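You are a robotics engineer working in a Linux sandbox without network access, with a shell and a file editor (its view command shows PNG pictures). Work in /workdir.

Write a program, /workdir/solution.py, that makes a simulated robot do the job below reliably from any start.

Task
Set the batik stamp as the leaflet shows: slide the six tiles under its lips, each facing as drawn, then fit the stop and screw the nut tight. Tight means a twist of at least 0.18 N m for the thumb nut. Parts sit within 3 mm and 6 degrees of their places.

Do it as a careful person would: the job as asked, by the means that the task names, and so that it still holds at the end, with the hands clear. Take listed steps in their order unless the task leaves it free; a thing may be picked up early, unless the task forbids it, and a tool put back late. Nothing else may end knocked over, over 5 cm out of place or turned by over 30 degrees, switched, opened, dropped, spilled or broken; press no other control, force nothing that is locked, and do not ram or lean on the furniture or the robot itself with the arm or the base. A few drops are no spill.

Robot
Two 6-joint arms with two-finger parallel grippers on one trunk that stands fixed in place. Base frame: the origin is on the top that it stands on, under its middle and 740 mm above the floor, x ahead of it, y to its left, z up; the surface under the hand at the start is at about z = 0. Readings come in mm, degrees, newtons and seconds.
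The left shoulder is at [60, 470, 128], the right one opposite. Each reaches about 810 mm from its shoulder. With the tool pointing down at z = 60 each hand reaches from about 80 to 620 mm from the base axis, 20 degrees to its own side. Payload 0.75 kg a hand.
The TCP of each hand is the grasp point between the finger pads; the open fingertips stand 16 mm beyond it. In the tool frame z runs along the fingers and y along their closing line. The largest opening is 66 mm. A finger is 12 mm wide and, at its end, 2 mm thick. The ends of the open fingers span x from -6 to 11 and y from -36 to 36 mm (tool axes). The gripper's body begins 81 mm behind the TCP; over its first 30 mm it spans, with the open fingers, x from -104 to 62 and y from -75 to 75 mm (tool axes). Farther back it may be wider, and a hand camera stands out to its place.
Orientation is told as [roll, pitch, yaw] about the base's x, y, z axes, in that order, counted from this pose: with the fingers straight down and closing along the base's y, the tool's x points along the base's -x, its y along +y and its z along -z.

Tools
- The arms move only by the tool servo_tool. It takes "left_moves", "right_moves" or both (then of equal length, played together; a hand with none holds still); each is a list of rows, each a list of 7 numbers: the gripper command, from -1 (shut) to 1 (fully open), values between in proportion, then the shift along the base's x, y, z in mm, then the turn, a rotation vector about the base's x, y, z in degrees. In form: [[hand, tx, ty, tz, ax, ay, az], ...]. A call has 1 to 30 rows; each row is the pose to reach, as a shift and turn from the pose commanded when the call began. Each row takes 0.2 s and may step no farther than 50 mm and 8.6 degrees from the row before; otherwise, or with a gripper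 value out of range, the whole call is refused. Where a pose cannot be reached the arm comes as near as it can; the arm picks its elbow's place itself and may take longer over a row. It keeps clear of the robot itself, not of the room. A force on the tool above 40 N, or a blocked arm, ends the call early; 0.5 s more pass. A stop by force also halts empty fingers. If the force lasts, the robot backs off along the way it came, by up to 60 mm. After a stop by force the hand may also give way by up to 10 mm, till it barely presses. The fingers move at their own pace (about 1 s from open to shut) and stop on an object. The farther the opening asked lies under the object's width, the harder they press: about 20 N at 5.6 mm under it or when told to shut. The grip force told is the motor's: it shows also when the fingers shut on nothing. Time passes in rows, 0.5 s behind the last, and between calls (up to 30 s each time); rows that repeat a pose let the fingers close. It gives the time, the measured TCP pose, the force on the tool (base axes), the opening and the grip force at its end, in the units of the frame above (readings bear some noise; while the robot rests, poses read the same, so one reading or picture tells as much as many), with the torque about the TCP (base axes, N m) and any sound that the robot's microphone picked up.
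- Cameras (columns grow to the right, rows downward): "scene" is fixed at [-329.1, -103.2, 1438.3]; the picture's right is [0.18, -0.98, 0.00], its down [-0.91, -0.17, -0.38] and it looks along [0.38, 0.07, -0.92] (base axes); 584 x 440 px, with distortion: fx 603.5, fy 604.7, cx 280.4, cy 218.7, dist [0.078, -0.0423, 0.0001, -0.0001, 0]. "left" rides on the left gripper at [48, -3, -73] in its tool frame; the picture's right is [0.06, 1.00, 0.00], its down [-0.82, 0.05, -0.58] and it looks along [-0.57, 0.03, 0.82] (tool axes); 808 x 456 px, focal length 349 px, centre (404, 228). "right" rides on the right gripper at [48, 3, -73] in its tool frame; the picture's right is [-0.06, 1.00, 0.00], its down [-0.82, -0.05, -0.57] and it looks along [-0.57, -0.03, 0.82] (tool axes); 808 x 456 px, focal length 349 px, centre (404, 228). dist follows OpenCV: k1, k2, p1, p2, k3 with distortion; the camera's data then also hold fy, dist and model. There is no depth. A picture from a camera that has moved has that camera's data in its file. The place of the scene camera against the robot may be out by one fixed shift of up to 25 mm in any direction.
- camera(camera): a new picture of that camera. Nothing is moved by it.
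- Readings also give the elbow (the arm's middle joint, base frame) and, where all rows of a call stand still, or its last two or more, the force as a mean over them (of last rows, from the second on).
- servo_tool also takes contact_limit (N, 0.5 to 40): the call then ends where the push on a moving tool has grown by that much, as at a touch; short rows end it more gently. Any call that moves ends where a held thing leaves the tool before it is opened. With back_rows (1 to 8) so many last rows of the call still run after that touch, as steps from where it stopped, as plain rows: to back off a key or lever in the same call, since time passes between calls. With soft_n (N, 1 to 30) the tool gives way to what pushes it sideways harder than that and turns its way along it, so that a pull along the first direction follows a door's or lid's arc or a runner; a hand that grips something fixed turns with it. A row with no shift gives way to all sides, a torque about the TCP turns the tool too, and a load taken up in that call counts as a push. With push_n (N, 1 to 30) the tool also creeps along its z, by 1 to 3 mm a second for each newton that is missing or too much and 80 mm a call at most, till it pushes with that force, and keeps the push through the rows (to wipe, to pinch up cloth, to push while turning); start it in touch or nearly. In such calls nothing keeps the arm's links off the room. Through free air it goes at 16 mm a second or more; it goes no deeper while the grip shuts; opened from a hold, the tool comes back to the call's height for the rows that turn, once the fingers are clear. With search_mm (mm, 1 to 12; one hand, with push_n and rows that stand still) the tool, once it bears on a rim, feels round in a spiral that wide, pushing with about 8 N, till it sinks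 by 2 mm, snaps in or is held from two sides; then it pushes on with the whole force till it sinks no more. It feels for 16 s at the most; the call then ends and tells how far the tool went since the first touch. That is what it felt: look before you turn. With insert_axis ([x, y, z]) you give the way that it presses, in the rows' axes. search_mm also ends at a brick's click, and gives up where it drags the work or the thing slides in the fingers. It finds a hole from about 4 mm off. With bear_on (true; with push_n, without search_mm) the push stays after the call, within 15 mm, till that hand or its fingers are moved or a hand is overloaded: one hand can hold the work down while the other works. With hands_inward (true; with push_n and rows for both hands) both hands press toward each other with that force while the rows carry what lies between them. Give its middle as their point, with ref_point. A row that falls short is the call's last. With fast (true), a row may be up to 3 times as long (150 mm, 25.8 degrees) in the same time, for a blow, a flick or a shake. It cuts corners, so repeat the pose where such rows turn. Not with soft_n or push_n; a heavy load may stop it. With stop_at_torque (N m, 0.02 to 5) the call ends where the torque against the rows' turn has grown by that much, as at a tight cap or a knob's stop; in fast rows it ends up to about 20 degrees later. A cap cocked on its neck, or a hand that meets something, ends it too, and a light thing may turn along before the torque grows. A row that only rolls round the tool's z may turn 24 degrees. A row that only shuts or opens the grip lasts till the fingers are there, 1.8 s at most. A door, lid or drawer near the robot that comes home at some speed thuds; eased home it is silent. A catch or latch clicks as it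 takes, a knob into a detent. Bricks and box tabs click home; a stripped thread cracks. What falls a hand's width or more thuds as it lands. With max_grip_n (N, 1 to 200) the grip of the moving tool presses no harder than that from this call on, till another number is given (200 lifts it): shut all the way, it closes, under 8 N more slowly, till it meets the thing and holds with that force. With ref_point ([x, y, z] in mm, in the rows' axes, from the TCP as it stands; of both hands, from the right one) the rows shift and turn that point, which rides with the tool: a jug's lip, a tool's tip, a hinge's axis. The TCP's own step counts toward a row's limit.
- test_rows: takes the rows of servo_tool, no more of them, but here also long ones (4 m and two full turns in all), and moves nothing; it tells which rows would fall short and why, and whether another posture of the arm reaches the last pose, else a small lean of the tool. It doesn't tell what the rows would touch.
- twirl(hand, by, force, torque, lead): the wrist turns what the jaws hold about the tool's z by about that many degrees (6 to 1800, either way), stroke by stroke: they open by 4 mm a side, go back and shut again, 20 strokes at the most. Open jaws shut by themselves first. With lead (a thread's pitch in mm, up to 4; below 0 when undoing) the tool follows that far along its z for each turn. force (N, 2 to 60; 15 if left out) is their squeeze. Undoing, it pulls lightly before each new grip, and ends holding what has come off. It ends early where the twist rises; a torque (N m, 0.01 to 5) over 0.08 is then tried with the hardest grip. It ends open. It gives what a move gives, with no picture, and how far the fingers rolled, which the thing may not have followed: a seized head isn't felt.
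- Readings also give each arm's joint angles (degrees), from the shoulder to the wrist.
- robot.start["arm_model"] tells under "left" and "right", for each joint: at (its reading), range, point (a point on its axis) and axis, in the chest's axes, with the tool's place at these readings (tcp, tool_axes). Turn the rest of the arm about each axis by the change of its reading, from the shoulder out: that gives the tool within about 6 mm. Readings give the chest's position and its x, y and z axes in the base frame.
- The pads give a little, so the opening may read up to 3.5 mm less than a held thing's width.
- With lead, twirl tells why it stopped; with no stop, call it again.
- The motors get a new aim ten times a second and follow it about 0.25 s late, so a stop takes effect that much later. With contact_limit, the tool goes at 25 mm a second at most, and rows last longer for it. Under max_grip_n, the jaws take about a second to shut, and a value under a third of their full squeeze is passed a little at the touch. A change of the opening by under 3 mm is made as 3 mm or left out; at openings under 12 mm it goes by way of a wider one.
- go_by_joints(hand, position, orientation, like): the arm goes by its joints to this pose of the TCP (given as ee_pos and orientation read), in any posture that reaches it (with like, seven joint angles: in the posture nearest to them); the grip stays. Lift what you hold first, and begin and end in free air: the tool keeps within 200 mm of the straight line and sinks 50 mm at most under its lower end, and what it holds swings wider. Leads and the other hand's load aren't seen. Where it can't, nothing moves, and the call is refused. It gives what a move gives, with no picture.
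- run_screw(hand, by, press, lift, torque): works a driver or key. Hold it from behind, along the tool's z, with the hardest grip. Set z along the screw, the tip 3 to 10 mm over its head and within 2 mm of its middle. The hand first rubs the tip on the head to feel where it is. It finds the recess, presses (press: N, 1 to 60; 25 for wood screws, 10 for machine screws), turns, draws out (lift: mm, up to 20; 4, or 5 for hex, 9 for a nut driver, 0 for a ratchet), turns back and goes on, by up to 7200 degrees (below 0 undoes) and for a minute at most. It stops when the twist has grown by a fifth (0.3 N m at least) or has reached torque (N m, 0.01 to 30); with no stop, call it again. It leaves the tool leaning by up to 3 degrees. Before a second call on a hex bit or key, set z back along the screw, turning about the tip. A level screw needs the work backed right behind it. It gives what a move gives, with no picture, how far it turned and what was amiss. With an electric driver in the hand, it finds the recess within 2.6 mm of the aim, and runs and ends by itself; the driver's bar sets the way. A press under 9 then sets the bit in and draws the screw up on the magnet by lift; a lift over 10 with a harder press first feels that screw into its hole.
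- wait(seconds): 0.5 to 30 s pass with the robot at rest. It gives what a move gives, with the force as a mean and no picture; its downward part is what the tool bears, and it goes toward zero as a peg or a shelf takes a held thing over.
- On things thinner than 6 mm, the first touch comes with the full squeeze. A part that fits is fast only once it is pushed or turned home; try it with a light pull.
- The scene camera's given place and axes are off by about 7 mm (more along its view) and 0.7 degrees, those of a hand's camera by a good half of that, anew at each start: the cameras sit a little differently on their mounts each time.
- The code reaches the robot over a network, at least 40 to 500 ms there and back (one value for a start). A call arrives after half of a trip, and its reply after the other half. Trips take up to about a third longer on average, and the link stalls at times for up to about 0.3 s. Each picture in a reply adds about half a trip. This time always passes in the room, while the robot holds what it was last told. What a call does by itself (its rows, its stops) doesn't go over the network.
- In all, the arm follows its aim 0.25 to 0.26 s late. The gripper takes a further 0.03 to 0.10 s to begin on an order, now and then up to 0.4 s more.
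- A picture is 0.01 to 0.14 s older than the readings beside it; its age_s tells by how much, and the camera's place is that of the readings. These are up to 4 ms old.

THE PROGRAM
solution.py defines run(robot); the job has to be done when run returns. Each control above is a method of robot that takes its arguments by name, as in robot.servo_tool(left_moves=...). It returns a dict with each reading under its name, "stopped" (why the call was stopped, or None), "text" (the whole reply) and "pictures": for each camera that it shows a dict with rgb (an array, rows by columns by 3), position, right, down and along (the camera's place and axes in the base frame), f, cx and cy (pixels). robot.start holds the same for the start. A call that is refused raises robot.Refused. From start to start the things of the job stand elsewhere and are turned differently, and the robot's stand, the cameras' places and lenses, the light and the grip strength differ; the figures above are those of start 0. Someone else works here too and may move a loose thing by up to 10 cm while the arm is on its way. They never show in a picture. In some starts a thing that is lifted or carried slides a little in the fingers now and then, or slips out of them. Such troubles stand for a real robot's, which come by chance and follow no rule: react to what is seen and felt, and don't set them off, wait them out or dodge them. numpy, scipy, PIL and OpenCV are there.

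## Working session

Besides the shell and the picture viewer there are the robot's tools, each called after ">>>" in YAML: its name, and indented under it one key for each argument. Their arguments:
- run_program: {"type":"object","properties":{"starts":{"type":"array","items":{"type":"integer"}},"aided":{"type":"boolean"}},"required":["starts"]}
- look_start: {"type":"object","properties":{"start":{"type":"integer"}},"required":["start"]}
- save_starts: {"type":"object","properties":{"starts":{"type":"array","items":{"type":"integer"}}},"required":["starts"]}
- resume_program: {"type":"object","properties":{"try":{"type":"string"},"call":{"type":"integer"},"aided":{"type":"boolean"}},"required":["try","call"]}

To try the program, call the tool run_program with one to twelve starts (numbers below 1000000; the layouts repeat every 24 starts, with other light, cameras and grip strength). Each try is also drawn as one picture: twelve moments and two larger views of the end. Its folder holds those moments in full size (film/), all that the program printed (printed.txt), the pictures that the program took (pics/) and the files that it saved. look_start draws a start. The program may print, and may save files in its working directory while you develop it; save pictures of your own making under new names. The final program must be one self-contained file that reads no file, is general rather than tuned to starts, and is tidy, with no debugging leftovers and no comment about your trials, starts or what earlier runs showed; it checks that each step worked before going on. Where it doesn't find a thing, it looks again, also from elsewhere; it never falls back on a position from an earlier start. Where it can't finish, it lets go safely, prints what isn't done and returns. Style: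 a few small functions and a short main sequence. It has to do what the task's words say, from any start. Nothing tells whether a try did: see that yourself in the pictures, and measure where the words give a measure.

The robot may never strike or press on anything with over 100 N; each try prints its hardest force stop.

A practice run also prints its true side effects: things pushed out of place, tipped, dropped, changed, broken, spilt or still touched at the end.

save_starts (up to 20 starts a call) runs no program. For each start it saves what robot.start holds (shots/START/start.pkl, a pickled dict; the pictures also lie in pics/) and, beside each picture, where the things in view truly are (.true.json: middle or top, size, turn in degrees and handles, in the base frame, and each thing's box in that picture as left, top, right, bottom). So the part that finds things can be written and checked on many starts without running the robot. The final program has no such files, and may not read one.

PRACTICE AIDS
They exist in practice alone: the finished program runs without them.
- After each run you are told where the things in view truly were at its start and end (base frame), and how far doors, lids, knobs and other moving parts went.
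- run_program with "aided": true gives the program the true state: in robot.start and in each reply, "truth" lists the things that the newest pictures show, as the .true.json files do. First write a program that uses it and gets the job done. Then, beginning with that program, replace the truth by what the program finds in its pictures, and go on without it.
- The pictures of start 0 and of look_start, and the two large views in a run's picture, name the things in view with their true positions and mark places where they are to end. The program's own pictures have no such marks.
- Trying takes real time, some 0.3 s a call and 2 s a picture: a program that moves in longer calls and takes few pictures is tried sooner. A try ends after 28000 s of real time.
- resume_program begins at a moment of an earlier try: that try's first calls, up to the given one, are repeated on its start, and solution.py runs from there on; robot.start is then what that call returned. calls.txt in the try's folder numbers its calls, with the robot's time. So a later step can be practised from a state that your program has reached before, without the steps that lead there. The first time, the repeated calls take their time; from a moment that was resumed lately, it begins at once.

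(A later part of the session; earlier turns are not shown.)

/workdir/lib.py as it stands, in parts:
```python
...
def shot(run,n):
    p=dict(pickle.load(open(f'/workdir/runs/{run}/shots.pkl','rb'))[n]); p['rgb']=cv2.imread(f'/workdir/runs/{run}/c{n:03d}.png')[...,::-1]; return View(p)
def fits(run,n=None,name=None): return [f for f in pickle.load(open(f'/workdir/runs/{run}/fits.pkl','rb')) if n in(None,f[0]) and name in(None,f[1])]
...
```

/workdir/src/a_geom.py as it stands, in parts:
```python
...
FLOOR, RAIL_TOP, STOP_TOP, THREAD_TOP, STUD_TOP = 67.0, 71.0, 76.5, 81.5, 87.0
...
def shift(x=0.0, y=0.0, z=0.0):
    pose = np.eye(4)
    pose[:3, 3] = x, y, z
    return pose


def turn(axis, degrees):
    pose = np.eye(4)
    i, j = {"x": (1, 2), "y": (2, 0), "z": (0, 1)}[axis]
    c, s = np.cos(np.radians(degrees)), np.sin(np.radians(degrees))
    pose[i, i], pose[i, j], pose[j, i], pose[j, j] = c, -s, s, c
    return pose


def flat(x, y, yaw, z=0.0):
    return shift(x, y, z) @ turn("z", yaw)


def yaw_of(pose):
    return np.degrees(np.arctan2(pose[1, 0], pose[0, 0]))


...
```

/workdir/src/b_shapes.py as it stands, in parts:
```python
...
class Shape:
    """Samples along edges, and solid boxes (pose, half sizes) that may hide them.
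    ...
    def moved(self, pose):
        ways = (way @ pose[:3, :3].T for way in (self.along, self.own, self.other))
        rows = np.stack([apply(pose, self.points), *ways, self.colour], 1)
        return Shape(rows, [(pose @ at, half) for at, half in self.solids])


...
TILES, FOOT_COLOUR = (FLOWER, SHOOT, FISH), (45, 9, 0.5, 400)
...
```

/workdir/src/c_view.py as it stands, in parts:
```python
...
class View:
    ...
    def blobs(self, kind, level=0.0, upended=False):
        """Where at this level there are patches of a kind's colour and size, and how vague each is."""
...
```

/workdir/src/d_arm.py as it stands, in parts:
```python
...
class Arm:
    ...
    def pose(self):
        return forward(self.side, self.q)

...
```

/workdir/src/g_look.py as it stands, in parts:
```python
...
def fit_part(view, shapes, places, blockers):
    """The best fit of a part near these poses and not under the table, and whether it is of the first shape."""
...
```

View /workdir/v/a.png

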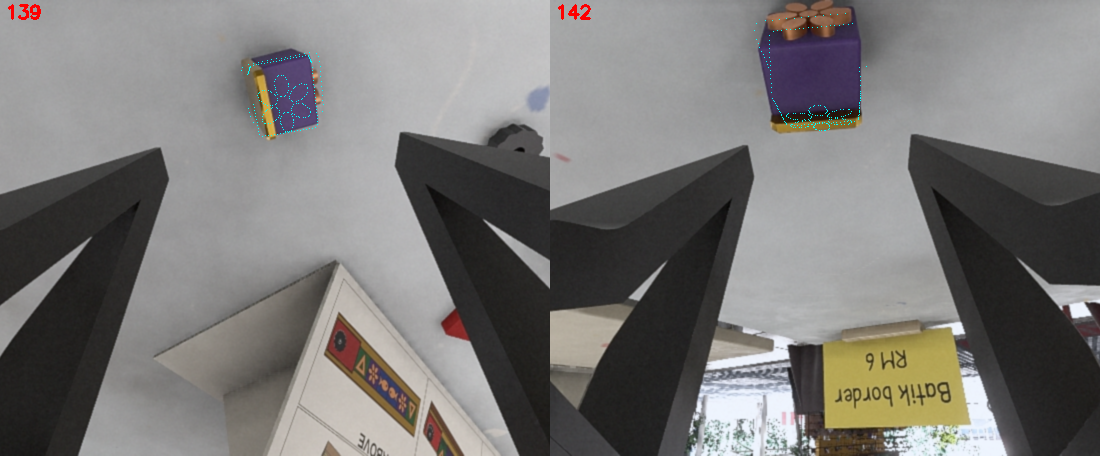

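```bash
cd /workdir; export OMP_NUM_THREADS=1 OPENBLAS_NUM_THREADS=1; cat > t34.py <<'E'
from lib import *
import re,os
from multiprocessing import Pool
K={k.name:k for k in TILES}
def plain(kind):
    s=kind.shape; keep=s.points[:,2]<28
    p=Shape(np.stack([s.points,s.along,s.own,s.other,s.colour],1)[keep],s.solids)
    return [p.moved(shift(z=z)@turn('y',lean)@flat(0,0,spin,-kind.half[2])) for lean,spin,z in kind.falls]
jobs=[]
for r in sorted(glob.glob('runs/02[3-9]_start*')+glob.glob('runs/03[01258]_start*')):
    try: L=open(r+'/trace.txt').read().split('\n')
    except: continue
    for l in L:
        if '= measure' in l:
            n=int(l.split()[0]); fl=[x for x in L if x and int(x.split()[0])==n and ' fit ' in x] if ('FALLEN' in l or 'None' in l) else []
            names=[k for k in K if any(k in x for x in fl)]
            if names: jobs.append((os.path.basename(r),n,names[0],'FALLEN' in l))
def one(j):
    run,n,name,fallen=j; F=[f for f in fits(run,n) if f[1]==name]; kind=K[name]
    v=shot(run,n); v.pose=F[0][4]; at=(F[0][4]@F[0][2])[:3,3]; level=FLOOR if at[2]>40 else 0
    spot=min((s for s,_ in v.blobs(kind,level,True) if norm(s[:2]-at[:2])<70),key=lambda s:norm(s[:2]-at[:2]),default=None)
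    if spot is None: return None
    places=[flat(*spot[:2],y,level) for y in range(0,360,30)]; o=[]
    for sh in (kind.fallen(),plain(kind)):
        f,up=fit_part(v,[kind.shape]+sh,places,F[0][3]); p=v.pose@f.pose
        o.append(f'{"UP  " if up else "fall"} {f.matched:3d} {f.share:.2f} ({p[0,3]:.0f},{p[1,3]:.0f},{p[2,3]:.0f}) {yaw_of(p):4.0f}')
    return f'{run} {n} {name} {"FALLEN" if fallen else "None"}: '+' | '.join(o)
print(len(jobs))
for r in Pool(2).imap(one,jobs):
    if r: print(r,flush=True)
E
time timeout 570 python t34.py
```

```text
93
023_start88 120 fish tile None: UP   151 0.83 (294,-190,-0)  150 | UP   151 0.83 (294,-190,-0)  150
023_start92 39 shoot tile None: UP   164 0.81 (256,124,-0)  104 | UP   164 0.81 (256,124,-0)  104
024_start2 172 flower tile FALLEN: fall  94 0.99 (475,49,-3)   40 | fall  94 0.99 (475,49,-3)   40
024_start8 74 flower tile FALLEN: UP   212 0.84 (22,-306,-2)   13 | UP   212 0.84 (22,-306,-2)   13
024_start8 76 flower tile None: UP   213 0.98 (21,-307,-0)   13 | UP   213 0.98 (21,-307,-0)   13
024_start8 117 flower tile FALLEN: UP   214 0.85 (22,-305,-2)   13 | UP   214 0.85 (22,-305,-2)   13
024_start8 119 flower tile FALLEN: UP   206 0.92 (21,-307,-1)   13 | UP   206 0.92 (21,-307,-1)   13
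024_start8 121 flower tile FALLEN: UP   198 0.91 (21,-307,-0)   13 | UP   198 0.91 (21,-307,-0)   13
024_start8 123 flower tile FALLEN: UP   219 0.87 (22,-305,-2)   13 | UP   219 0.87 (22,-305,-2)   13
024_start8 125 flower tile FALLEN: UP   218 1.00 (21,-307,-0)   13 | UP   218 1.00 (21,-307,-0)   13
024_start8 139 flower tile None: fall  84 0.90 (-10,-286,-5) -152 | fall  84 0.90 (-10,-286,-5) -152
024_start8 141 flower tile FALLEN: fall  76 0.82 (-10,-285,-6) -152 | fall  76 0.82 (-10,-285,-6) -152
024_start8 143 flower tile FALLEN: fall  50 0.91 (-10,-286,-2) -151 | fall  50 0.91 (-10,-286,-2) -151
025_start100 149 fish tile None: UP   138 0.80 (303,57,0)  -49 | UP   138 0.80 (303,57,0)  -49
025_start96 58 shoot tile None: UP   184 0.84 (317,-58,1)  129 | UP   184 0.84 (317,-58,1)  129
028_start120 366 shoot tile None: fall  27 1.00 (76,280,-4)   96 | fall  27 1.00 (76,280,-4)   96
028_start120 402 shoot tile None: fall  40 0.98 (76,279,-5)   96 | fall  40 0.98 (76,279,-5)   96
028_start120 498 shoot tile None: fall  37 0.97 (76,280,-5)   96 | fall  37 0.97 (76,280,-5)   96
028_start120 594 shoot tile None: fall  38 0.97 (76,280,-5)   96 | fall  38 0.97 (76,280,-5)   96
028_start120 690 shoot tile None: fall  38 0.97 (76,279,-5)   96 | fall  38 0.97 (76,279,-5)   96
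028_start120 786 shoot tile None: fall  41 0.98 (76,280,-5)   96 | fall  41 0.98 (76,280,-5)   96
028_start120 882 shoot tile None: fall  29 1.00 (76,280,-4)   96 | fall  29 1.00 (76,280,-4)   96
028_start120 978 shoot tile None: fall  39 0.97 (76,279,-4)   96 | fall  39 0.97 (76,279,-4)   96
028_start120 1074 shoot tile None: fall  35 0.97 (76,280,-5)   96 | fall  35 0.97 (76,280,-5)   96
028_start129 74 shoot tile None: UP    82 0.91 (220,111,3)  -73 | UP    82 0.91 (220,111,3)  -73
029_start120 366 shoot tile FALLEN: fall  25 1.00 (76,280,-3)   96 | fall  25 1.00 (76,280,-3)   96
029_start120 369 shoot tile FALLEN: fall  31 0.89 (76,280,-2)   96 | fall  31 0.89 (76,280,-2)   96
029_start120 382 shoot tile FALLEN: fall  54 1.00 (230,300,-4)  120 | fall  54 1.00 (230,300,-4)  120
029_start120 385 shoot tile FALLEN: fall  60 0.94 (229,300,-2)  120 | fall  60 0.94 (229,300,-2)  120
029_start120 401 shoot tile FALLEN: fall 103 0.86 (217,386,-4) -118 | fall 103 0.86 (217,386,-4) -118
029_start120 439 shoot tile FALLEN: fall 107 0.89 (217,385,-4) -118 | fall 107 0.89 (217,385,-4) -118
029_start120 477 shoot tile FALLEN: fall 108 0.90 (217,386,-5) -118 | fall 108 0.90 (217,386,-5) -118
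029_start120 515 shoot tile FALLEN: fall 109 0.91 (217,385,-4) -119 | fall 109 0.91 (217,385,-4) -119
029_start120 553 shoot tile FALLEN: fall 105 0.88 (217,386,-4) -119 | fall 105 0.88 (217,386,-4) -119
029_start120 591 shoot tile FALLEN: fall 111 0.93 (217,386,-5) -118 | fall 111 0.93 (217,386,-5) -118
029_start120 594 shoot tile FALLEN: fall 115 0.62 (217,386,0) -119 | fall  60 0.67 (217,386,-0) -119
029_start120 604 shoot tile FALLEN: fall 113 0.94 (215,381,-4) -107 | fall 113 0.94 (215,381,-4) -107
029_start120 608 shoot tile FALLEN: fall 114 0.95 (215,381,-2) -106 | fall 114 0.95 (215,381,-2) -106
029_start120 612 shoot tile FALLEN: fall 114 0.65 (215,381,0) -107 | fall  54 0.64 (215,382,0) -107
029_start120 615 shoot tile None: fall  61 0.66 (215,382,0) -107 | fall  61 0.75 (215,382,0) -107
029_start120 651 shoot tile FALLEN: fall 110 0.92 (216,382,-4) -106 | fall 110 0.92 (216,382,-4) -106
029_start120 689 shoot tile FALLEN: fall 111 0.93 (215,381,-4) -106 | fall 111 0.93 (215,381,-4) -106
030_start120 366 shoot tile FALLEN: fall  28 1.00 (76,280,-4)   96 | fall  28 1.00 (76,280,-4)   96
030_start120 369 shoot tile FALLEN: fall  33 0.92 (76,280,-2)   96 | fall  33 0.92 (76,280,-2)   96
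030_start120 382 shoot tile FALLEN: fall  53 0.96 (230,300,-4)  120 | fall  53 0.96 (230,300,-4)  120
030_start120 385 shoot tile FALLEN: fall  58 0.94 (230,299,-2)  120 | fall  58 0.94 (230,299,-2)  120
030_start120 401 shoot tile FALLEN: fall 102 0.85 (219,388,-5) -119 | fall 102 0.85 (219,388,-5) -119
030_start120 405 shoot tile FALLEN: fall 103 0.70 (217,387,0) -119 | fall  67 0.81 (218,388,-0) -119
032_start117 56 shoot tile None: UP   145 0.88 (-18,154,3)   10 | UP   145 0.88 (-18,154,3)   10
032_start118 97 flower tile None: UP   198 0.90 (125,-337,-2)  104 | UP   198 0.90 (125,-337,-2)  104
032_start124 139 flower tile FALLEN: fall  75 0.87 (218,295,-5)   65 | fall  75 0.87 (218,295,-5)   65
032_start124 142 flower tile None: fall  47 0.57 (213,294,-1) -115 | fall  70 0.75 (214,296,-4)   66
035_start146 118 flower tile None: UP   111 0.94 (509,348,-1)  171 | UP   111 0.94 (509,348,-1)  171
035_start155 238 fish tile None: UP   108 0.87 (224,-208,-0)    3 | UP   108 0.87 (224,-208,-0)    3
038_start171 119 flower tile FALLEN: fall 110 0.96 (259,-212,-2)  161 | fall 110 0.96 (259,-212,-2)  161
038_start171 122 flower tile FALLEN: fall  85 0.76 (259,-212,-2)  161 | fall  85 0.76 (259,-212,-2)  161
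038_start171 125 flower tile FALLEN: fall  91 0.96 (259,-212,-0)  161 | fall  91 0.96 (259,-212,-0)  161
038_start171 139 flower tile FALLEN: fall 109 0.96 (258,-209,-2)  149 | fall 109 0.96 (258,-209,-2)  149
038_start171 142 flower tile None: fall  46 0.61 (262,-210,4)  -29 | fall  62 0.67 (257,-208,1)  151
038_start177 126 shoot tile FALLEN: fall 100 0.88 (295,-77,-2)  166 | fall 100 0.88 (295,-77,-2)  166
real	3m38.070s
user	7m10.184s
sys	0m0.182s
```

```bash
cd /workdir && ls src old | head -60 && cat build.py && wc -l src/*.py && cat t34.py
```

```text
old:
ba.py
fits.pkl
kin.py
leafs.py
pfits.pkl
src_023
src_025
src_028
src_031
src_033
src_036
t1.py
t2.py
t3.py
t4.py
t5.py
t6.py
vis.py
xlib.py

src:
a_geom.py
b_shapes.py
c_view.py
d_arm.py
e_bench.py
f_plan.py
g_look.py
h_job.py
# build.py [dev files...] : concatenates src/[a-y]_*.py and the given dev files into solution.py
import sys,glob
parts=sorted(glob.glob('src/[a-y]_*.py'))+sys.argv[1:]
open('solution.py','w').write('\n'.join(open(f).read() for f in parts))
import py_compile; py_compile.compile('solution.py',cfile='/tmp/x.pyc',doraise=True)
  105 src/a_geom.py
  169 src/b_shapes.py
  185 src/c_view.py
  160 src/d_arm.py
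  114 src/e_bench.py
  198 src/f_plan.py
  256 src/g_look.py
  315 src/h_job.py
 1502 total
from lib import *
import re,os
from multiprocessing import Pool
K={k.name:k for k in TILES}
def plain(kind):
    s=kind.shape; keep=s.points[:,2]<28
    p=Shape(np.stack([s.points,s.along,s.own,s.other,s.colour],1)[keep],s.solids)
    return [p.moved(shift(z=z)@turn('y',lean)@flat(0,0,spin,-kind.half[2])) for lean,spin,z in kind.falls]
jobs=[]
for r in sorted(glob.glob('runs/02[3-9]_start*')+glob.glob('runs/03[01258]_start*')):
    try: L=open(r+'/trace.txt').read().split('\n')
    except: continue
    for l in L:
        if '= measure' in l:
            n=int(l.split()[0]); fl=[x for x in L if x and int(x.split()[0])==n and ' fit ' in x] if ('FALLEN' in l or 'None' in l) else []
            names=[k for k in K if any(k in x for x in fl)]
            if names: jobs.append((os.path.basename(r),n,names[0],'FALLEN' in l))
def one(j):
    run,n,name,fallen=j; F=[f for f in fits(run,n) if f[1]==name]; kind=K[name]
    v=shot(run,n); v.pose=F[0][4]; at=(F[0][4]@F[0][2])[:3,3]; level=FLOOR if at[2]>40 else 0
    spot=min((s for s,_ in v.blobs(kind,level,True) if norm(s[:2]-at[:2])<70),key=lambda s:norm(s[:2]-at[:2]),default=None)
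    if spot is None: return None
    places=[flat(*spot[:2],y,level) for y in range(0,360,30)]; o=[]
    for sh in (kind.fallen(),plain(kind)):
        f,up=fit_part(v,[kind.shape]+sh,places,F[0][3]); p=v.pose@f.pose
        o.append(f'{"UP  " if up else "fall"} {f.matched:3d} {f.share:.2f} ({p[0,3]:.0f},{p[1,3]:.0f},{p[2,3]:.0f}) {yaw_of(p):4.0f}')
    return f'{run} {n} {name} {"FALLEN" if fallen else "None"}: '+' | '.join(o)
print(len(jobs))
for r in Pool(2).imap(one,jobs):
    if r: print(r,flush=True)
```

```bash
cd /workdir && cat src/h_job.py
```

```text
# ---------------------------------------------------------------- the job

ROUGH, FINE = np.array([2.5, 2.5, 2.5, 2, 2, 2.5]), np.array([1.5, 1.5, 1, 2, 2, 2.5])
AROUND = [(0, 0), (0, 0), (0.8, 0), (0, 0), (-0.8, 0), (0, -0.7), (0, 0.7), (0, 0), (1.7, 0), (-1.7, 0)]
LEAD_IN, NOD = 4.5, 5.5    # a part enters its place so far above it, and is lowered from so much higher
NUT_GAP = 38
# Twists as read, in N m: the 0.18 asked for plus the joint's friction and noise, and that with a margin.
FIRM, TIGHT = 0.26, 0.32


def lift(arm):
    """Raises the hand straight up, by less where the arm's reach ends."""
    higher = (inverse(arm.side, shift(z=height) @ arm.pose) for height in range(HOVER, 0, -6))
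    arm.move(next(filter(within_limits, higher), arm.q), mm=20)


def lift_part(bench, arm):
    """Lifts the held part. A tile that is under the lips is drawn out first, or else left there."""
    kind = arm.kind
    for extra in (0, 3, 6, 10):
        x, y, z = held_in(bench.stamp, arm)[:3]
        if kind not in TILES or x > ENTRY - 2 or abs(y) > 5 or abs(z - FLOOR) > 2.5:
            return lift(arm)
        push(arm, bench.stamp, ENTRY + extra)
    bench.add(Part(kind, arm.pose @ arm.held))
    let_go(arm)
    raise Failed(f"the {kind.name} is stuck under the lips")


def let_go(arm):
    """Opens the fingers without dragging the part, and rises."""
    arm.relax()
    arm.set_gap(opening(arm.kind, inv(arm.held)))
    arm.kind = arm.held = None
    lift(arm)


def pick_up(bench, part, plan):
    """Takes a loose part. Tells whether it is in the hand."""
    arm, kind = plan.arm, part.kind
    arm.jaw = opening(kind, plan.grasp) / 33 - 1
    for _ in range(3):
        go(bench, arm, arm.posture(shift(z=HOVER) @ part.pose @ plan.grasp))
        seen = measure(bench, arm, part, any_way=False)
        if not seen or seen.upright != part.upright:
            return False
        if part.apart(seen.pose[:, 3]) < 8:
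            break
        part = seen
    target = seen.pose @ plan.grasp
    possible = effort(arm, kind, seen.pose, plan.grasp, bench.obstacles(but=[seen])) < np.inf
    arm.tried.append(inverse(arm.side, target))
    if not possible or not arm.settle(shift(z=2 * kind.half[2] - kind.grip_at + 8) @ target, ROUGH):
        return False
    arm.move(arm.posture(target), mm=12)
    arm.settle(target, FINE, tries=3)
    arm.set_gap(0)
    arm.kind, arm.held = kind, inv(arm.pose) @ seen.pose
    if not arm.holding:
        let_go(arm)
        return False
    bench.parts.remove(seen)
    arm.tried.pop()
    lift_part(bench, arm)
    return True


def put_down(bench, arm, pose):
    """Puts the held part on the table."""
    go(bench, arm, arm.posture(shift(z=HOVER) @ pose @ inv(arm.held)))
    arm.settle(shift(z=10) @ pose, ROUGH)
    if not arm.bears_down(10):
        arm.drive([arm.posture(shift(z=-4) @ pose @ inv(arm.held))], mm=6, relax=False)
    bench.add(Part(arm.kind, shift(*pose[:2, 3])))
    let_go(arm)


def fetch(bench, kind, place):
    """Brings a part of this kind into a hand that can set it, by way of regrasps if need be."""
    settings = ways_to_set(bench, kind, place)
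    if easiest(settings) is NO_PLAN:
        raise Failed(f"no arm can bring the {kind.name} to its place")
    near = SHOULDER[easiest(settings).arm.side]
    for _ in range(10):
        part = find(bench, kind, near)
        plan = plan_for(bench, part, settings if part.upright else ways_to_right(bench, part))
        if plan is NO_PLAN:
            bench.forget(part, 90, KINDS)
            raise Failed(f"the {kind.name} can't be grasped")
        if pick_up(bench, part, plan):
            if plan.final:
                return plan
            put_down(bench, plan.arm, plan.goal)
            near = plan.goal[:, 3]
    raise Failed(f"the {kind.name} could not be picked up")


def hover_over(bench, arm, goal, tolerance):
    """Holds the part where a nod of the shoulder brings it to a goal in the stamp. Gives the stamp's pose."""
    for _ in range(5):
        stamp = stamp_in(bench, arm, look_at_held(arm))
        above = forward(arm.side, arm.nodded(arm.posture(stamp @ goal @ inv(arm.held)), NOD)) @ arm.held
        if (abs(as_step(inv(above) @ arm.pose @ arm.held)) < 1.3 * np.array(tolerance)).all():
            break
        arm.settle(above, tolerance)
    return stamp


def held_in(stamp, arm):
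    return as_step(inv(stamp) @ arm.pose @ arm.held)


def press_down(arm, depth):
    """Nods the shoulder until the tool has sunk so far or bears on something."""
    start, level = arm.q, arm.pose[2, 3] - depth
    for extra in (3, 6, 9, 12):
        arm.drive([arm.nodded(start, -depth - extra)], mm=5, relax=False)
        if arm.pose[2, 3] < level + 0.5 or arm.bears_down():
            break


def lower_into(bench, arm, goal, tolerance):
    """Lowers the held part to a snug place in the stamp, lifting and aiming again where it catches."""
    for x, y in AROUND:
        aim = shift(x, y, LEAD_IN) @ goal
        arm.move(arm.nodded(arm.posture(bench.stamp @ aim @ inv(arm.held)), NOD), mm=10)
        stamp = hover_over(bench, arm, aim, tolerance)
        for _ in range(3):
            press_down(arm, held_in(stamp, arm)[2] - goal[2, 3])
            stamp = stamp_in(bench, arm, look_at_held(arm))
            if held_in(stamp, arm)[2] < goal[2, 3] + 1.2:
                return stamp
            if arm.bears_down():
                break
    raise Failed(f"the {arm.kind.name} does not go in")


def bring(bench, kind, place, above):
    """Fetches a part and holds it so far above its place. Gives the arm and the part's goal."""
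    plan = fetch(bench, kind, place)
    arm = plan.arm
    go(bench, arm, arm.posture(bench.stamp @ shift(z=12) @ above @ plan.goal @ inv(arm.held)))
    stamp = stamp_in(bench, arm, look_at_held(arm))
    arm.settle(stamp @ above @ plan.goal, (2, 2, 3, 2, 2, 2))
    return arm, plan.goal


def slide_in(bench, arm, stamp):
    """Slides the seated tile under the lips. The last one pushes the whole row against the end wall."""
    for extra in (0, 4, 10, 18):
        push(arm, stamp, SEAT - extra - 6 * (bench.tiles_set == len(DESIGN) - 1))
        stamp = stamp_in(bench, arm, look_at_held(arm))
        if held_in(stamp, arm)[0] < SEAT + 1.3:
            return
    raise Failed(f"the {arm.kind.name} does not slide in")


def push(arm, stamp, x):
    """Moves the held tile along the channel to x, bearing lightly on the floor."""
    ways = (0, x - held_in(stamp, arm)[0])
    arm.drive([arm.posture(stamp @ shift(way, 0, -4) @ inv(stamp) @ arm.pose) for way in ways], mm=6, relax=False)


def set_tile(bench, kind, yaw):
    arm, goal = bring(bench, kind, flat(ENTRY, 0, yaw, FLOOR), shift(z=31))
    if not faces_right(arm):
        raise Failed(f"the {kind.name} faces the wrong way")
    stamp = lower_into(bench, arm, goal, (1.2, 0.3, 2, 1.2, 2, 0.8))
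    slide_in(bench, arm, stamp)
    bench.tiles_set += 1
    let_go(arm)


def fit_stop(bench):
    place = flat(STUD - HOLE, 0, 0, FLOOR)
    if look_at_stud(bench, STOP, place)[1] is not None:
        return
    arm, goal = bring(bench, STOP, place, shift(-22, 0, 38))
    stamp = stamp_in(bench, arm, look_at_held(arm))
    for height in (35, 25):
        arm.settle(stamp @ shift(3, 0, height) @ goal, (1.5, 1.5, 2, 2, 2, 2))
    stamp = lower_into(bench, arm, shift(0.7, 0, 15) @ goal, (0.5, 0.4, 1.5, 1.2, 1.5, 0.8))
    arm.drive([arm.posture(stamp @ shift(z=-4) @ goal @ inv(arm.held))], mm=6, relax=False)
    let_go(arm)
    if look_at_stud(bench, STOP, place)[1] is None:
        bench.add(Part(STOP, bench.stamp @ place))
        raise Failed("the stop does not sit between the rails")


def free_roll(bench, arm, way):
    """How far the last joint can turn one way before the hand comes near something."""
    distance, q = bench.obstacles(), arm.posture(shift(z=20) @ arm.pose)
    angle = arm.q[5]
    while abs(angle + 5 * way) < 163 and room(arm, np.r_[q[:5], angle + 5 * way], NUT_GAP, distance) > 15:
        angle += 5 * way
    return angle


def stroke(bench, arm):
    """Turns the gripped nut as far as the hand can and opens the fingers. Gives the greatest twist."""
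    last, twist = free_roll(bench, arm, 1), 0.0
    if arm.roll(max(last - 20, arm.q[5]), stop_at_torque=0.12):
        for angle in np.arange(arm.q[5] + 3, min(last, arm.q[5] + 45), 2.5):
            arm.roll(angle)
            twist = max(twist, arm.twist)
            if twist > TIGHT:
                break
    arm.relax()
    arm.set_gap(NUT_GAP)
    return twist


def regrip(bench, arm, place):
    """Turns the open hand back, looks where the nut is now and grips it there."""
    arm.roll(free_roll(bench, arm, -1))
    nut = on_stud(arm.picture(), NUT, bench.stamp @ place)
    if nut is None:
        raise Failed("the nut is not on the stud")
    arm.settle(round_nut(arm, nut), (1.2, 1.2, 1.2, 2, 2, 30))
    arm.set_gap(0)


def round_nut(arm, nut):
    """The tool's pose for turning the nut, at the hand's present yaw."""
    return flat(*nut[:2, 3], yaw_of(arm.pose @ DOWN), nut[2, 3] + 1) @ grasps(NUT, (0,), (0,))[0]


def tighten(bench, arm, place):
    """Turns the nut stroke by stroke. A weak grip slips on it early, so three firm strokes count as tight too."""
    twists = []
    while max(twists, default=0) < TIGHT and sum(twist > FIRM for twist in twists) < 3:
        if len(twists) > 40:
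            raise Failed("the nut does not get tight")
        regrip(bench, arm, place)
        twists.append(stroke(bench, arm))
    lift(arm)


def screw_nut(bench):
    place = flat(STUD, 0, 0, THREAD_TOP)
    arm, nut = look_at_stud(bench, NUT, place)
    if nut is None:
        arm, goal = bring(bench, NUT, place, shift(-16, 0, 24))
        lower_into(bench, arm, goal, (0.5, 0.4, 1.5, 1.2, 1.5, 5))
        press_down(arm, 2)
        arm.kind = arm.held = None
        stroke(bench, arm)
    else:
        arm.move(arm.posture(round_nut(arm, nut)), mm=12)
    tighten(bench, arm, place)
    if look_at_stud(bench, NUT, flat(STUD, 0, 0, STOP_TOP))[1] is None:
        raise Failed("the nut is tight, but not down on the stop")


def recover(bench):
    """Frees the hands after a mishap, and looks where the part has got to."""
    for arm in bench.arms:
        arm.relax()
        kind = arm.kind
        last = arm.pose @ arm.held if kind else None
        if arm.holding and (kind in TILES or not FLOOR - 3 < last[2, 3] < STUD_TOP - 2):
            lift_part(bench, arm)
            plan = easiest(ways_to_put(bench, Part(kind, last), arm, inv(arm.held), np.eye(4)))
            if plan is NO_PLAN:
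                raise Failed(f"there is no spot for the {kind.name}")
            put_down(bench, arm, plan.goal)
        else:
            arm.kind = arm.held = None
            if arm.pose[2, 3] < 125:
                arm.set_gap(arm.gap + 12)
                lift(arm)
            if kind:
                look_for_dropped(bench, kind, last[:3, 3])


def look_for_dropped(bench, kind, point):
    """Looks under the point where a part left the hand: on and beside the stamp, if that is near."""
    x, y, _ = apply(inv(bench.stamp), point)
    places = [shift(*point[:2])]
    if abs(x) < 190 and abs(y) < 90:
        x = np.clip(x, -110, 110)
        places = [bench.stamp @ shift(x, *yz) for yz in ((0, FLOOR), (65, 0), (-65, 0))] + places
    for place in places:
        seen = look_at(bench, Part(kind, place))
        if seen:
            return
    sweep(bench, kind)


def attempt(bench, step, *details):
    """Does a step of the job, trying again after a mishap. Tells whether it worked."""
    for retries in range(12):
        bench.retries = retries
        try:
            if retries:
                recover(bench)
            step(bench, *details)
            return True
        except (Failed, ValueError, bench.robot.Refused) as why:
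            print(f"Trouble in {step.__name__}: {why}")
    return False


def run(robot):
    bench = Bench(robot)
    steps = [("finding the things", survey),
             *((f"tile {n} ({kind.name})", set_tile, kind, yaw) for n, (kind, yaw) in enumerate(DESIGN, 1)),
             ("the stop", fit_stop), ("the nut", screw_nut)]
    while steps and attempt(bench, *steps[0][1:]):
        del steps[0]
    if steps:
        attempt(bench, recover)
        print("Not done:", ", ".join(step[0] for step in steps))
    attempt(bench, withdraw)
```

```bash
cd /workdir && cat src/b_shapes.py
```

```text
# ---------------------------------------------------------------- models of the things

UP = np.array([0.0, 0.0, 1.0])
# Weights of red, green and blue that are larger on the thing than next to it.
BRASS, COPPER, STEEL, RED, BLACK = (0, 1, -1), (1, 0, -1), (-1, 0, 1), (1, -1, 0), (-0.33, -0.33, -0.33)


class Shape:
    """Samples along edges, and solid boxes (pose, half sizes) that may hide them.

    A sample shows where its own face looks at the camera and the other doesn't.
    """

    def __init__(self, rows, solids=()):
        self.points, self.along, self.own, self.other, self.colour = np.array(rows, float).swapaxes(0, 1)
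        self.solids, self.brass = solids, (self.colour == BRASS).all(1)
        self.black = (self.colour == BLACK).all(1).any()

    def moved(self, pose):
        ways = (way @ pose[:3, :3].T for way in (self.along, self.own, self.other))
        rows = np.stack([apply(pose, self.points), *ways, self.colour], 1)
        return Shape(rows, [(pose @ at, half) for at, half in self.solids])


def edge(a, b, colour, own=UP, other=None, pitch=1.5):
    """The samples from a to b, with the own face on their left."""
    a, b = np.array(a, float), np.array(b, float)
    length = norm(b - a)
    count = max(1, int(length / pitch))
    other = -np.asarray(own) if other is None else other
    return [(a + (b - a) * (i + 1) / (count + 1), (b - a) / length, own, other, colour) for i in range(count)]


def twin_edges(a, b, *how):
    """An edge and its mirror image across y = 0."""
    return edge(a, b, *how) + edge(np.multiply(b, (1, -1, 1)), np.multiply(a, (1, -1, 1)), *how)


def ring(corners, z, colour, pitch=1.5):
    """The rim of a level face whose corners run anticlockwise."""
    return [row for a, b in zip(corners, np.roll(corners, -1, 0))
            for row in edge((*a, z), (*b, z), colour, pitch=pitch)]


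def prism(corners, low, high, colour, pitch=1.5):
    """The silhouette of an upright convex prism."""
    rows, after = [], np.roll(corners, -1, 0)
    faces = [np.r_[b[1] - a[1], a[0] - b[0], 0] for a, b in zip(corners, after)]
    for i, (a, b) in enumerate(zip(corners, after)):
        for start, end, own, other in (((*a, high), (*b, high), UP, faces[i]),
                                       ((*a, low), (*b, low), faces[i], -UP),
                                       ((*a, high), (*a, low), faces[i], faces[i - 1])):
            rows += edge(start, end, colour, own, other, pitch) + edge(end, start, colour, other, own, pitch)
    return rows


def oblong(x, y, cut=0.0):
    corners = [(x, y - cut), (x - cut, y), (cut - x, y), (-x, y - cut)] if cut else [(x, y), (-x, y)]
    return corners + [(-a, -b) for a, b in corners]


def oval(x, a, b, yaw=0, count=14):
    angles = np.linspace(0, 2 * np.pi, count, endpoint=False)
    a, b = np.array([a, b]) / np.cos(np.pi / count)
    return apply(turn("z", yaw), np.c_[x + a * np.cos(angles), b * np.sin(angles), 0 * angles])[:, :2]


def stamp_shape(start):
    """The brass end wall, rails and lips and the stud, from a place along the stamp on."""
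    rows = ring([(END_WALL, -26), (END_WALL, 26), (-125, 26), (-125, -26)], 75, BRASS, 2)
    rows += prism(oval(STUD, 3, 3, count=16), FLOOR, STUD_TOP - 1.5, STEEL)
    rail = [(68, 21.1, RAIL_TOP), (125, 21.1, RAIL_TOP), (125, 26, RAIL_TOP), (68, 26, RAIL_TOP)]
    lip = [(-114, 15.4, 73.2), (60.1, 15.4, 73.2), (64.1, 16.6, 73.2), (64.1, 21, 73.2)]
    for a, b in (*zip(rail, rail[1:]), *zip(lip, lip[1:]), ((63, 26, 73.2), (-114, 26, 73.2))):
        rows += twin_edges(a, b, BRASS, UP, -UP, 0.7 if norm(np.subtract(a, b)) < 9 else 2)
    return Shape([row for row in rows if row[0][0] > start])


def finger_shape():
    """The ends of the fully open fingers, in the tool's frame."""
    lines = [((-1.6, 33, TIP), (-6.9, 33.5, -10)), ((8.4, 33, TIP), (-1.6, 33, TIP)), ((11.1, 43.7, 0), (8.4, 34, TIP))]
    return Shape([row for a, b in lines for row in twin_edges(a, b, BLACK, -UP)])


def tile_shape(paint, rims):
    """A painted block on a brass foot, with a raised copper design."""
    design = [row for rim in rims for row in ring(np.array(rim), 29, COPPER, 1.0)]
    rows = prism(oblong(15, 20, 2), 0, 3.5, COPPER, 2.5) + prism(oblong(14.65, 14.65), 3.5, 25.5, paint) + design
    foot = [(shift(z=1.75), half) for half in ((14.95, 17.9, 1.7), (12.9, 19.95, 1.7))]
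    return Shape(rows, [*foot, (shift(z=14.5), (14.5, 14.5, 10.8))])


def nut_shape():
    """A twelve-pointed star of two hexagons over a hidden collar, with a dark hole."""
    star = [row for yaw in (0, 30) for row in prism(oval(0, 11.26, 11.26, yaw, 6), 3, 13, BLACK, 1.2)]
    hole = ring(oval(0, 3.18, 3.18, count=20)[::-1], 13, np.negative(BLACK))
    return Shape([row for row in star if norm(row[0][:2]) > 11.7 and not row[1][2]] + hole)


@dataclass(frozen=True, eq=False)
class Kind:
    """A kind of part: how it looks, how it is gripped and how it can lie."""
    name: str
    shape: Shape
    colour: tuple                   # hue, its range, least saturation, greatest value; none for black
    alike: int = 360                # the turn after which it is the same again
    half: tuple = (15, 20, 14.5)    # half sizes
    width: float = 30               # between the fingers
    grip_at: float = 12             # height of the fingertips over its foot
    falls: tuple = ((90, 0, 15), (90, 180, 15), (103, 90, 17), (103, 270, 17), (180, 90, 14.5))

    def span(self, grasp):
        """Its width between the fingers of a tool at this pose in its frame."""
        return 2 * self.half[0] if abs(grasp[0, 1]) > 0.7 else self.width

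    def fallen(self):
        """Its shapes when it has fallen over toward x, each from a lean, a spin and its middle's height."""
        return [self.shape.moved(shift(z=z) @ turn("y", lean) @ flat(0, 0, spin, -self.half[2]))
                for lean, spin, z in self.falls]


FISH_RIM = [*np.roll(oval(3.5, 9.5, 6.8, count=20), 9, 0)[:-1], (-13, 8), (-10.5, 0), (-13, -8)]
SHOOT_RIMS = [[(0, 13.3), (-12.2, -12), (12.2, -12)], [(0, 1.8), (4.3, -7), (-4.3, -7)]]
PETALS = [oval(8.3, 4.7, 3.1, yaw, 10) for yaw in range(0, 360, 60)]
STOP_RIMS = prism(oblong(28.7, 19.7, 2), 0, 10, RED) + ring(oval(HOLE, 3.5, 3.5, count=20)[::-1], 10, RED)
SHOOT = Kind("shoot tile", tile_shape((-1, 1, 0), SHOOT_RIMS), (130, 45, 0.2, 170))
FLOWER = Kind("flower tile", tile_shape((0, -1, 1), PETALS), (275, 28, 0.25, 170), 180)
FISH = Kind("fish tile", tile_shape((-1, 0, 1), [FISH_RIM]), (225, 18, 0.35, 140))
STOP = Kind("stop", Shape(STOP_RIMS), (0, 10, 0.55, 400), 360, (29, 20, 5), 40, 4, ())
NUT = Kind("nut", nut_shape(), (), 30, (13, 13, 6.5), 26, 3, ((90, 0, 12.5),))
TILES, FOOT_COLOUR = (FLOWER, SHOOT, FISH), (45, 9, 0.5, 400)
KINDS = (NUT, *TILES, STOP)
STAMP, MOUTH, FINGERS = stamp_shape(-130), stamp_shape(-20), finger_shape()
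# The leaflet's design from the closed end on: each tile with its turn against the stamp, whose
# x runs toward the stud. A fish looks along its own x, a shoot points along its own y.
DESIGN = [(SHOOT, 0), (FLOWER, 0), (FISH, 0), (FISH, 180), (FLOWER, 0), (SHOOT, 180)]
LEAFLET_FACE, LEAFLET_BACK = shift(y=-96) @ turn("x", 62.5), shift(y=96) @ turn("x", 102)


def stamp_probes():
    """Points (x, y, z, weight) on the stamp's orange top and around it."""
    along = [(x, y, 70, 1 if abs(y) < 20 else -1) for x in range(-120, 121, 20) for y in (-38, -18, 0, 18, 38)]
    return np.array(along + [(x, y, 70, -2) for x in (-135, 135) for y in (-18, 0, 18)], float)


def leaflet_probes():
    """Points (x, y, z, weight) on the leaflet's three rows of pictures and on the paper between."""
    spans = [(220, -195, -120), (220, -60, 200), (133, -195, 75), (133, 110, 165),
             (50, -195, -145), (50, -60, 35), (50, 65, 195)]
    rows = [(u, v, 0, 1) for v, a, b in spans for u in np.linspace(a, b, (b - a) // 18 + 1)]
    rows += [(u, v, 0, -0.65) for v in (12, 92, 168, 252) for u in range(-190, 200, 20)]
    rows = np.array(rows + [(u, v, 0, -2) for u, v in ((-118, 50), (50, 50), (195, 133), (-100, 220))])
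    return np.c_[apply(LEAFLET_FACE, rows[:, :3]), rows[:, 3]]


@functools.cache
def hand_points(gap):
    """Points on the fingers, the gripper's body and the camera, in the tool's frame."""
    levels = np.array([(16, -2, 9, 2), (0, -7, 12, 11), (-40, -22, 28, 25), (-80, -30, 30, 25)], float)
    points = []
    for z in (16, 8, 0, -10, -20, -30, -42, -55, -68):
        back, front, thick = (np.interp(-z, -levels[:, 0], column) for column in levels.T[1:])
        points += [(x, s * (gap / 2 + y), z) for x in np.linspace(back, front, 3) for y in (0, thick) for s in (-1, 1)]
    points += itertools.product((-30, 0, 30), np.linspace(-75, 75, 7), (-81, -105))
    points += itertools.product((40, 62), (-12, 12), (-65, -95))
    points += itertools.product((-115, -88, -60), (-25, 0, 25), (-95, -135))
    points += itertools.product((-30, 30), (-30, 30), (-130, -160, -190))
    return np.array(points, float)
```

```bash
cd /workdir && grep -n "tried" src/*.py && cat src/f_plan.py
```

```text
src/d_arm.py:28:        self.jaw, self.kind, self.held, self.tried = 1.0, None, None, []
src/f_plan.py:58:    awkward += sum(40 * (abs(q - low).max() < 6) for q in arm.tried)
src/h_job.py:53:    arm.tried.append(inverse(arm.side, target))
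src/h_job.py:64:    arm.tried.pop()

# ---------------------------------------------------------------- planning

HOVER, SPARE, RELAY = 42, 15, 35    # height before a grasp, spare opening, effort of a regrasp
TILTS = (0, 10, -10, 20, -20, 32, -32)


@dataclass
class Plan:
    """An arm takes a part by a grasp to a goal: into the stamp, or to a spot for a regrasp."""
    arm: Arm
    grasp: np.ndarray
    goal: np.ndarray
    final: bool
    effort: float


NO_PLAN = Plan(None, None, None, False, np.inf)


def easiest(plans):
    return min([NO_PLAN, *plans], key=lambda plan: plan.effort)


def grasps(kind, yaws, tilts, places=(0,)):
    """Tool poses in a part's frame: at places along its x, turned by yaws, leaning by tilts."""
    pads = shift(0 if kind is NUT else -3, 0, -12)
    return [flat(x * (yaw % 180 == 0), 0, yaw, kind.grip_at + 4 + abs(tilt) / 12)
            @ turn("y", -tilt if yaw >= 180 else tilt) @ DOWN @ pads
            for x in places for yaw in yaws for tilt in tilts]


def opening(kind, grasp):
    return min(66, kind.span(grasp) + SPARE)


def room(arm, q, gap, distance, load=()):
    """How far the arm and points that it carries stay from the obstacles in posture q."""
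    elbow, wrist, tool = links(arm.side, q)
    hand = apply(tool, np.vstack([hand_points(round(gap)), *load]))
    clear = distance(np.vstack([np.linspace(elbow[:3, 3], wrist[:3, 3], 8), hand]))
    return min(clear[:8].min() - 45, clear[8:].min(), hand[:, 2].min() + 10)


def effort(arm, kind, pose, grasp, distance, margin=6):
    """How awkward it is to come down to a part's pose with a grasp; infinite where that can't be done."""
    low = inverse(arm.side, pose @ grasp)
    if not within_limits(low, margin):
        return np.inf
    high = inverse(arm.side, shift(z=HOVER) @ pose @ grasp)
    if not within_limits(high, margin - 2):
        return np.inf
    in_stamp = abs(pose[2, 3] - FLOOR) < 12    # there the fingers come close to the rails by design
    way = (low + (high - low) * in_stamp / 3, (low + high) / 2, high)
    clear = min(room(arm, q, opening(kind, grasp), distance) for q in way)
    tilt = np.degrees(np.arccos(np.clip(-(pose @ grasp)[2, 2], -1, 1)))
    awkward = max(0, 12 - clear) ** 2 / 2 + max(0, 55 - low[2]) + abs(low[5]) / 40 + tilt / 3
    awkward += sum(40 * (abs(q - low).max() < 6) for q in arm.tried)
    return awkward if clear > 2 else np.inf


def ways_to_set(bench, kind, place):
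    """The arms and grasps with which a part can be brought to its place in the stamp.

    The fingers close across the channel. The camera sees most when the hand is upright with the camera
    toward the stud. From the last tile on it has to be on that side, and on a retry the view counts more.
    """
    distance, plans = bench.obstacles(but=bench.parts), []
    across = grasps(kind, (0, 180), TILTS[:5], (HOLE, HOLE / 2) if kind is STOP else (0,))
    across = grasps(kind, range(0, 360, 30), (0,)) if kind is NUT else across
    for arm, grasp, yaw in itertools.product(bench.arms, across, range(0, 360, kind.alike)):
        goal = place @ turn("z", yaw)
        askew = 1 - (goal @ grasp)[0, 0]
        if askew < 0.1 or bench.tiles_set < len(DESIGN) - 1:
            path = [goal] + [shift(SEAT - ENTRY + 6) @ goal] * (kind in TILES)
            cost = max(effort(arm, kind, bench.stamp @ at, grasp, distance) for at in path)
            plans.append(Plan(arm, grasp, goal, True, 2 * cost + askew * (7.5 + 500 * min(bench.retries, 2))))
    return plans


def ways_to_put(bench, part, arm, grasp, lean):
    """The plans by which an arm with this grasp can put a part on the table, leaning so."""
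    distance = bench.obstacles(but=[part])
    goals = [flat(*spot, yaw) @ lean for spot in free_spots(bench, part, [arm], distance)[:24:2]
             for yaw in range(0, 360, 30)]
    return [Plan(arm, grasp, goal, False, effort(arm, part.kind, goal, grasp, distance) + count / 30)
            for count, goal in enumerate(goals)]


def ways_to_right(bench, part):
    """The arms and grasps with which a fallen part can be tipped most of the way back."""
    tipped = shift(-part.kind.half[2]) @ turn("y", -70) @ shift(part.kind.half[2])
    return [easiest(ways_to_put(bench, part, arm, grasp, tipped))
            for arm in bench.arms for grasp in grasps(part.kind, (0, 180), (25, 35, 45))]


def hazard(point):
    """How bad it is to lose a part here: the worse, the higher it is and the nearer to the table's edge."""
    inside = min(*(point[:2] - TABLE[0]), *(TABLE[1] - point[:2]))
    return point[2] / 60 + 40 * np.exp(-max(inside, 0) / (10 + 0.4 * max(point[2], 0)))


def free_spots(bench, part, arms, distance):
    """Spots on the table for a regrasp, the roomiest, safest and easiest to reach first."""
    spots = np.mgrid[-40:540:30, -420:421:30, 9:10].reshape(3, -1).T.astype(float)
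    clear = np.minimum(distance(spots), distance(spots + (0, 0, 18)))
    reach = np.array([norm(spots[:, :2] - SHOULDER[arm.side][:2], axis=1) for arm in arms]).max(0)
    merit = np.minimum(clear, 85) - 0.5 * np.maximum(reach - 530, 0) - 0.04 * norm(spots - part.pose[:3, 3], axis=1)
    overhead = spots + (0, 0, 130)
    merit -= [3 * hazard(point) for point in overhead]
    merit += sum(50 * bench.in_the_clear(apply(end, (0, 0, 140)), overhead) for end in (part.pose, bench.stamp))
    usable = (clear > 34) & (reach < 690)
    return spots[usable][np.argsort(-merit[usable]), :2]


def plan_for(bench, part, settings):
    """The easiest next move that brings a part toward its place.

    A part never comes to rest quite as planned, so a regrasp keeps farther from the joints' limits.
    """
    distance = bench.obstacles(but=[part])
    settings = [plan for plan in settings if plan.effort < np.inf]

    def taking(plans, pose, margin=6):
        return [replace(plan, effort=plan.effort + effort(plan.arm, part.kind, pose, plan.grasp, distance, margin))
                for plan in plans]

    best = easiest(taking(settings, part.pose))
    if best.effort < easiest(settings).effort + RELAY:
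        return best
    apart = 30 if part.kind is NUT and part.upright else 90
    loose = grasps(part.kind, range(0, 360, apart), TILTS, (0, HOLE, -HOLE) if part.kind is STOP else (0,))
    last_resort = 0 if part.upright else 4 * RELAY    # a fallen part, taken by its top and its foot
    any_way = [Plan(arm, grasp, None, False, RELAY + last_resort * abs(grasp[0, 1]))
               for arm in bench.arms for grasp in loose]
    picks = sorted((plan for plan in taking(any_way, part.pose) if plan.effort < np.inf), key=lambda plan: plan.effort)
    setter = easiest(settings).arm
    if not picks or not setter:
        return best
    onward = [sorted(settings, key=lambda plan: plan.effort)[:10]]
    if all(pick.arm is not setter for pick in picks):
        onward.append([replace(plan, effort=plan.effort + 3 * RELAY) for plan in any_way if plan.arm is setter])
    for seconds in onward:
        for count, spot in enumerate(free_spots(bench, part, (picks[0].arm, setter), distance)[:40]):
            for pose in (flat(*spot, yaw) for yaw in range(0, 360 if apart > 30 else 30, 15)):
                second = easiest(taking(seconds, pose, margin=11)).effort + count / 2
                if second + picks[0].effort < best.effort:
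                    first = easiest(taking(picks[:16], pose))
                    best = easiest([best, replace(first, goal=pose, effort=first.effort + second)])
            if best.effort < picks[0].effort + seconds[0].effort + 10 + 3 * count:
                return best
    return best


def raised(arm, q, height, out):
    """The posture with the tool at least so high and at most so far out from the shoulder."""
    pose = forward(arm.side, q)
    away = pose[:2, 3] - SHOULDER[arm.side][:2]
    return inverse(arm.side, shift(*away * min(0, out / norm(away) - 1), max(0, height - pose[2, 3])) @ pose)


def route(bench, arm, goal):
    """Postures that lead to a goal posture by a short way with room to spare, and with a load by a low one."""
    distance, gap = bench.obstacles(), max(arm.gap, 33 * (arm.jaw + 1))
    load = [apply(arm.held @ shift(z=arm.kind.half[2]), np.multiply(corner, arm.kind.half))
            for corner in itertools.product((-1, 1), repeat=3) if arm.kind]

    def clearance(q):
        return room(arm, q, gap, distance, load)

    def upward(q):
        vias = [raised(arm, q, *how) for how in ((0, 999), (105, 999), (105, 330), (150, 540), (230, 470), (335, 300))]
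        return [via for via in vias if within_limits(via)] + [np.r_[arm.aloft(q[0], 250)[:5], q[5]]]

    def ways_out(q):
        """Ways up from a posture; from a tight spot also such that begin with a step aside."""
        steps = [flat(0, 0, yaw) @ flat(55, 0, -yaw, 20) for yaw in range(0, 360, 45) if load or clearance(q) < 15]
        asides = filter(within_limits, (inverse(arm.side, step @ forward(arm.side, q)) for step in steps))
        asides = sorted(asides, key=lambda aside: -clearance(aside) - 2 * clearance((aside + q) / 2))[:1]
        return [[via] for via in upward(q)] + [[aside, via] for aside in asides for via in upward(aside)]

    def legs(stops):
        return [q for a, b in zip([arm.q, *stops], stops) for q in between(arm.side, a, b, 22)]

    best, least = None, np.inf
    options = [[*up, *down[::-1], goal] for up, down in itertools.product(ways_out(arm.q), ways_out(goal))]
    for stops, path in sorted(((stops, legs(stops)) for stops in options), key=lambda pair: len(pair[1])):
        cost = len(path) + sum(hazard(apply(forward(arm.side, q), load[0])) for q in path if load)
        for count, q in enumerate(path):
            if cost < least:
                clear = clearance(q)
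                touching = 200 if count < 2 else np.inf
                cost += max(0, 24 - clear) ** 2 / 40 + max(0, 12 - clear) ** 2 if clear > 1 else touching
        if cost < least:
            best, least = stops, cost
    if not best:
        raise Failed(f"no free way for the {arm.side} arm")
    return [b for a, b in zip([arm.q, *best], best) if abs(b - a).max() > 0.01] or [goal]
```

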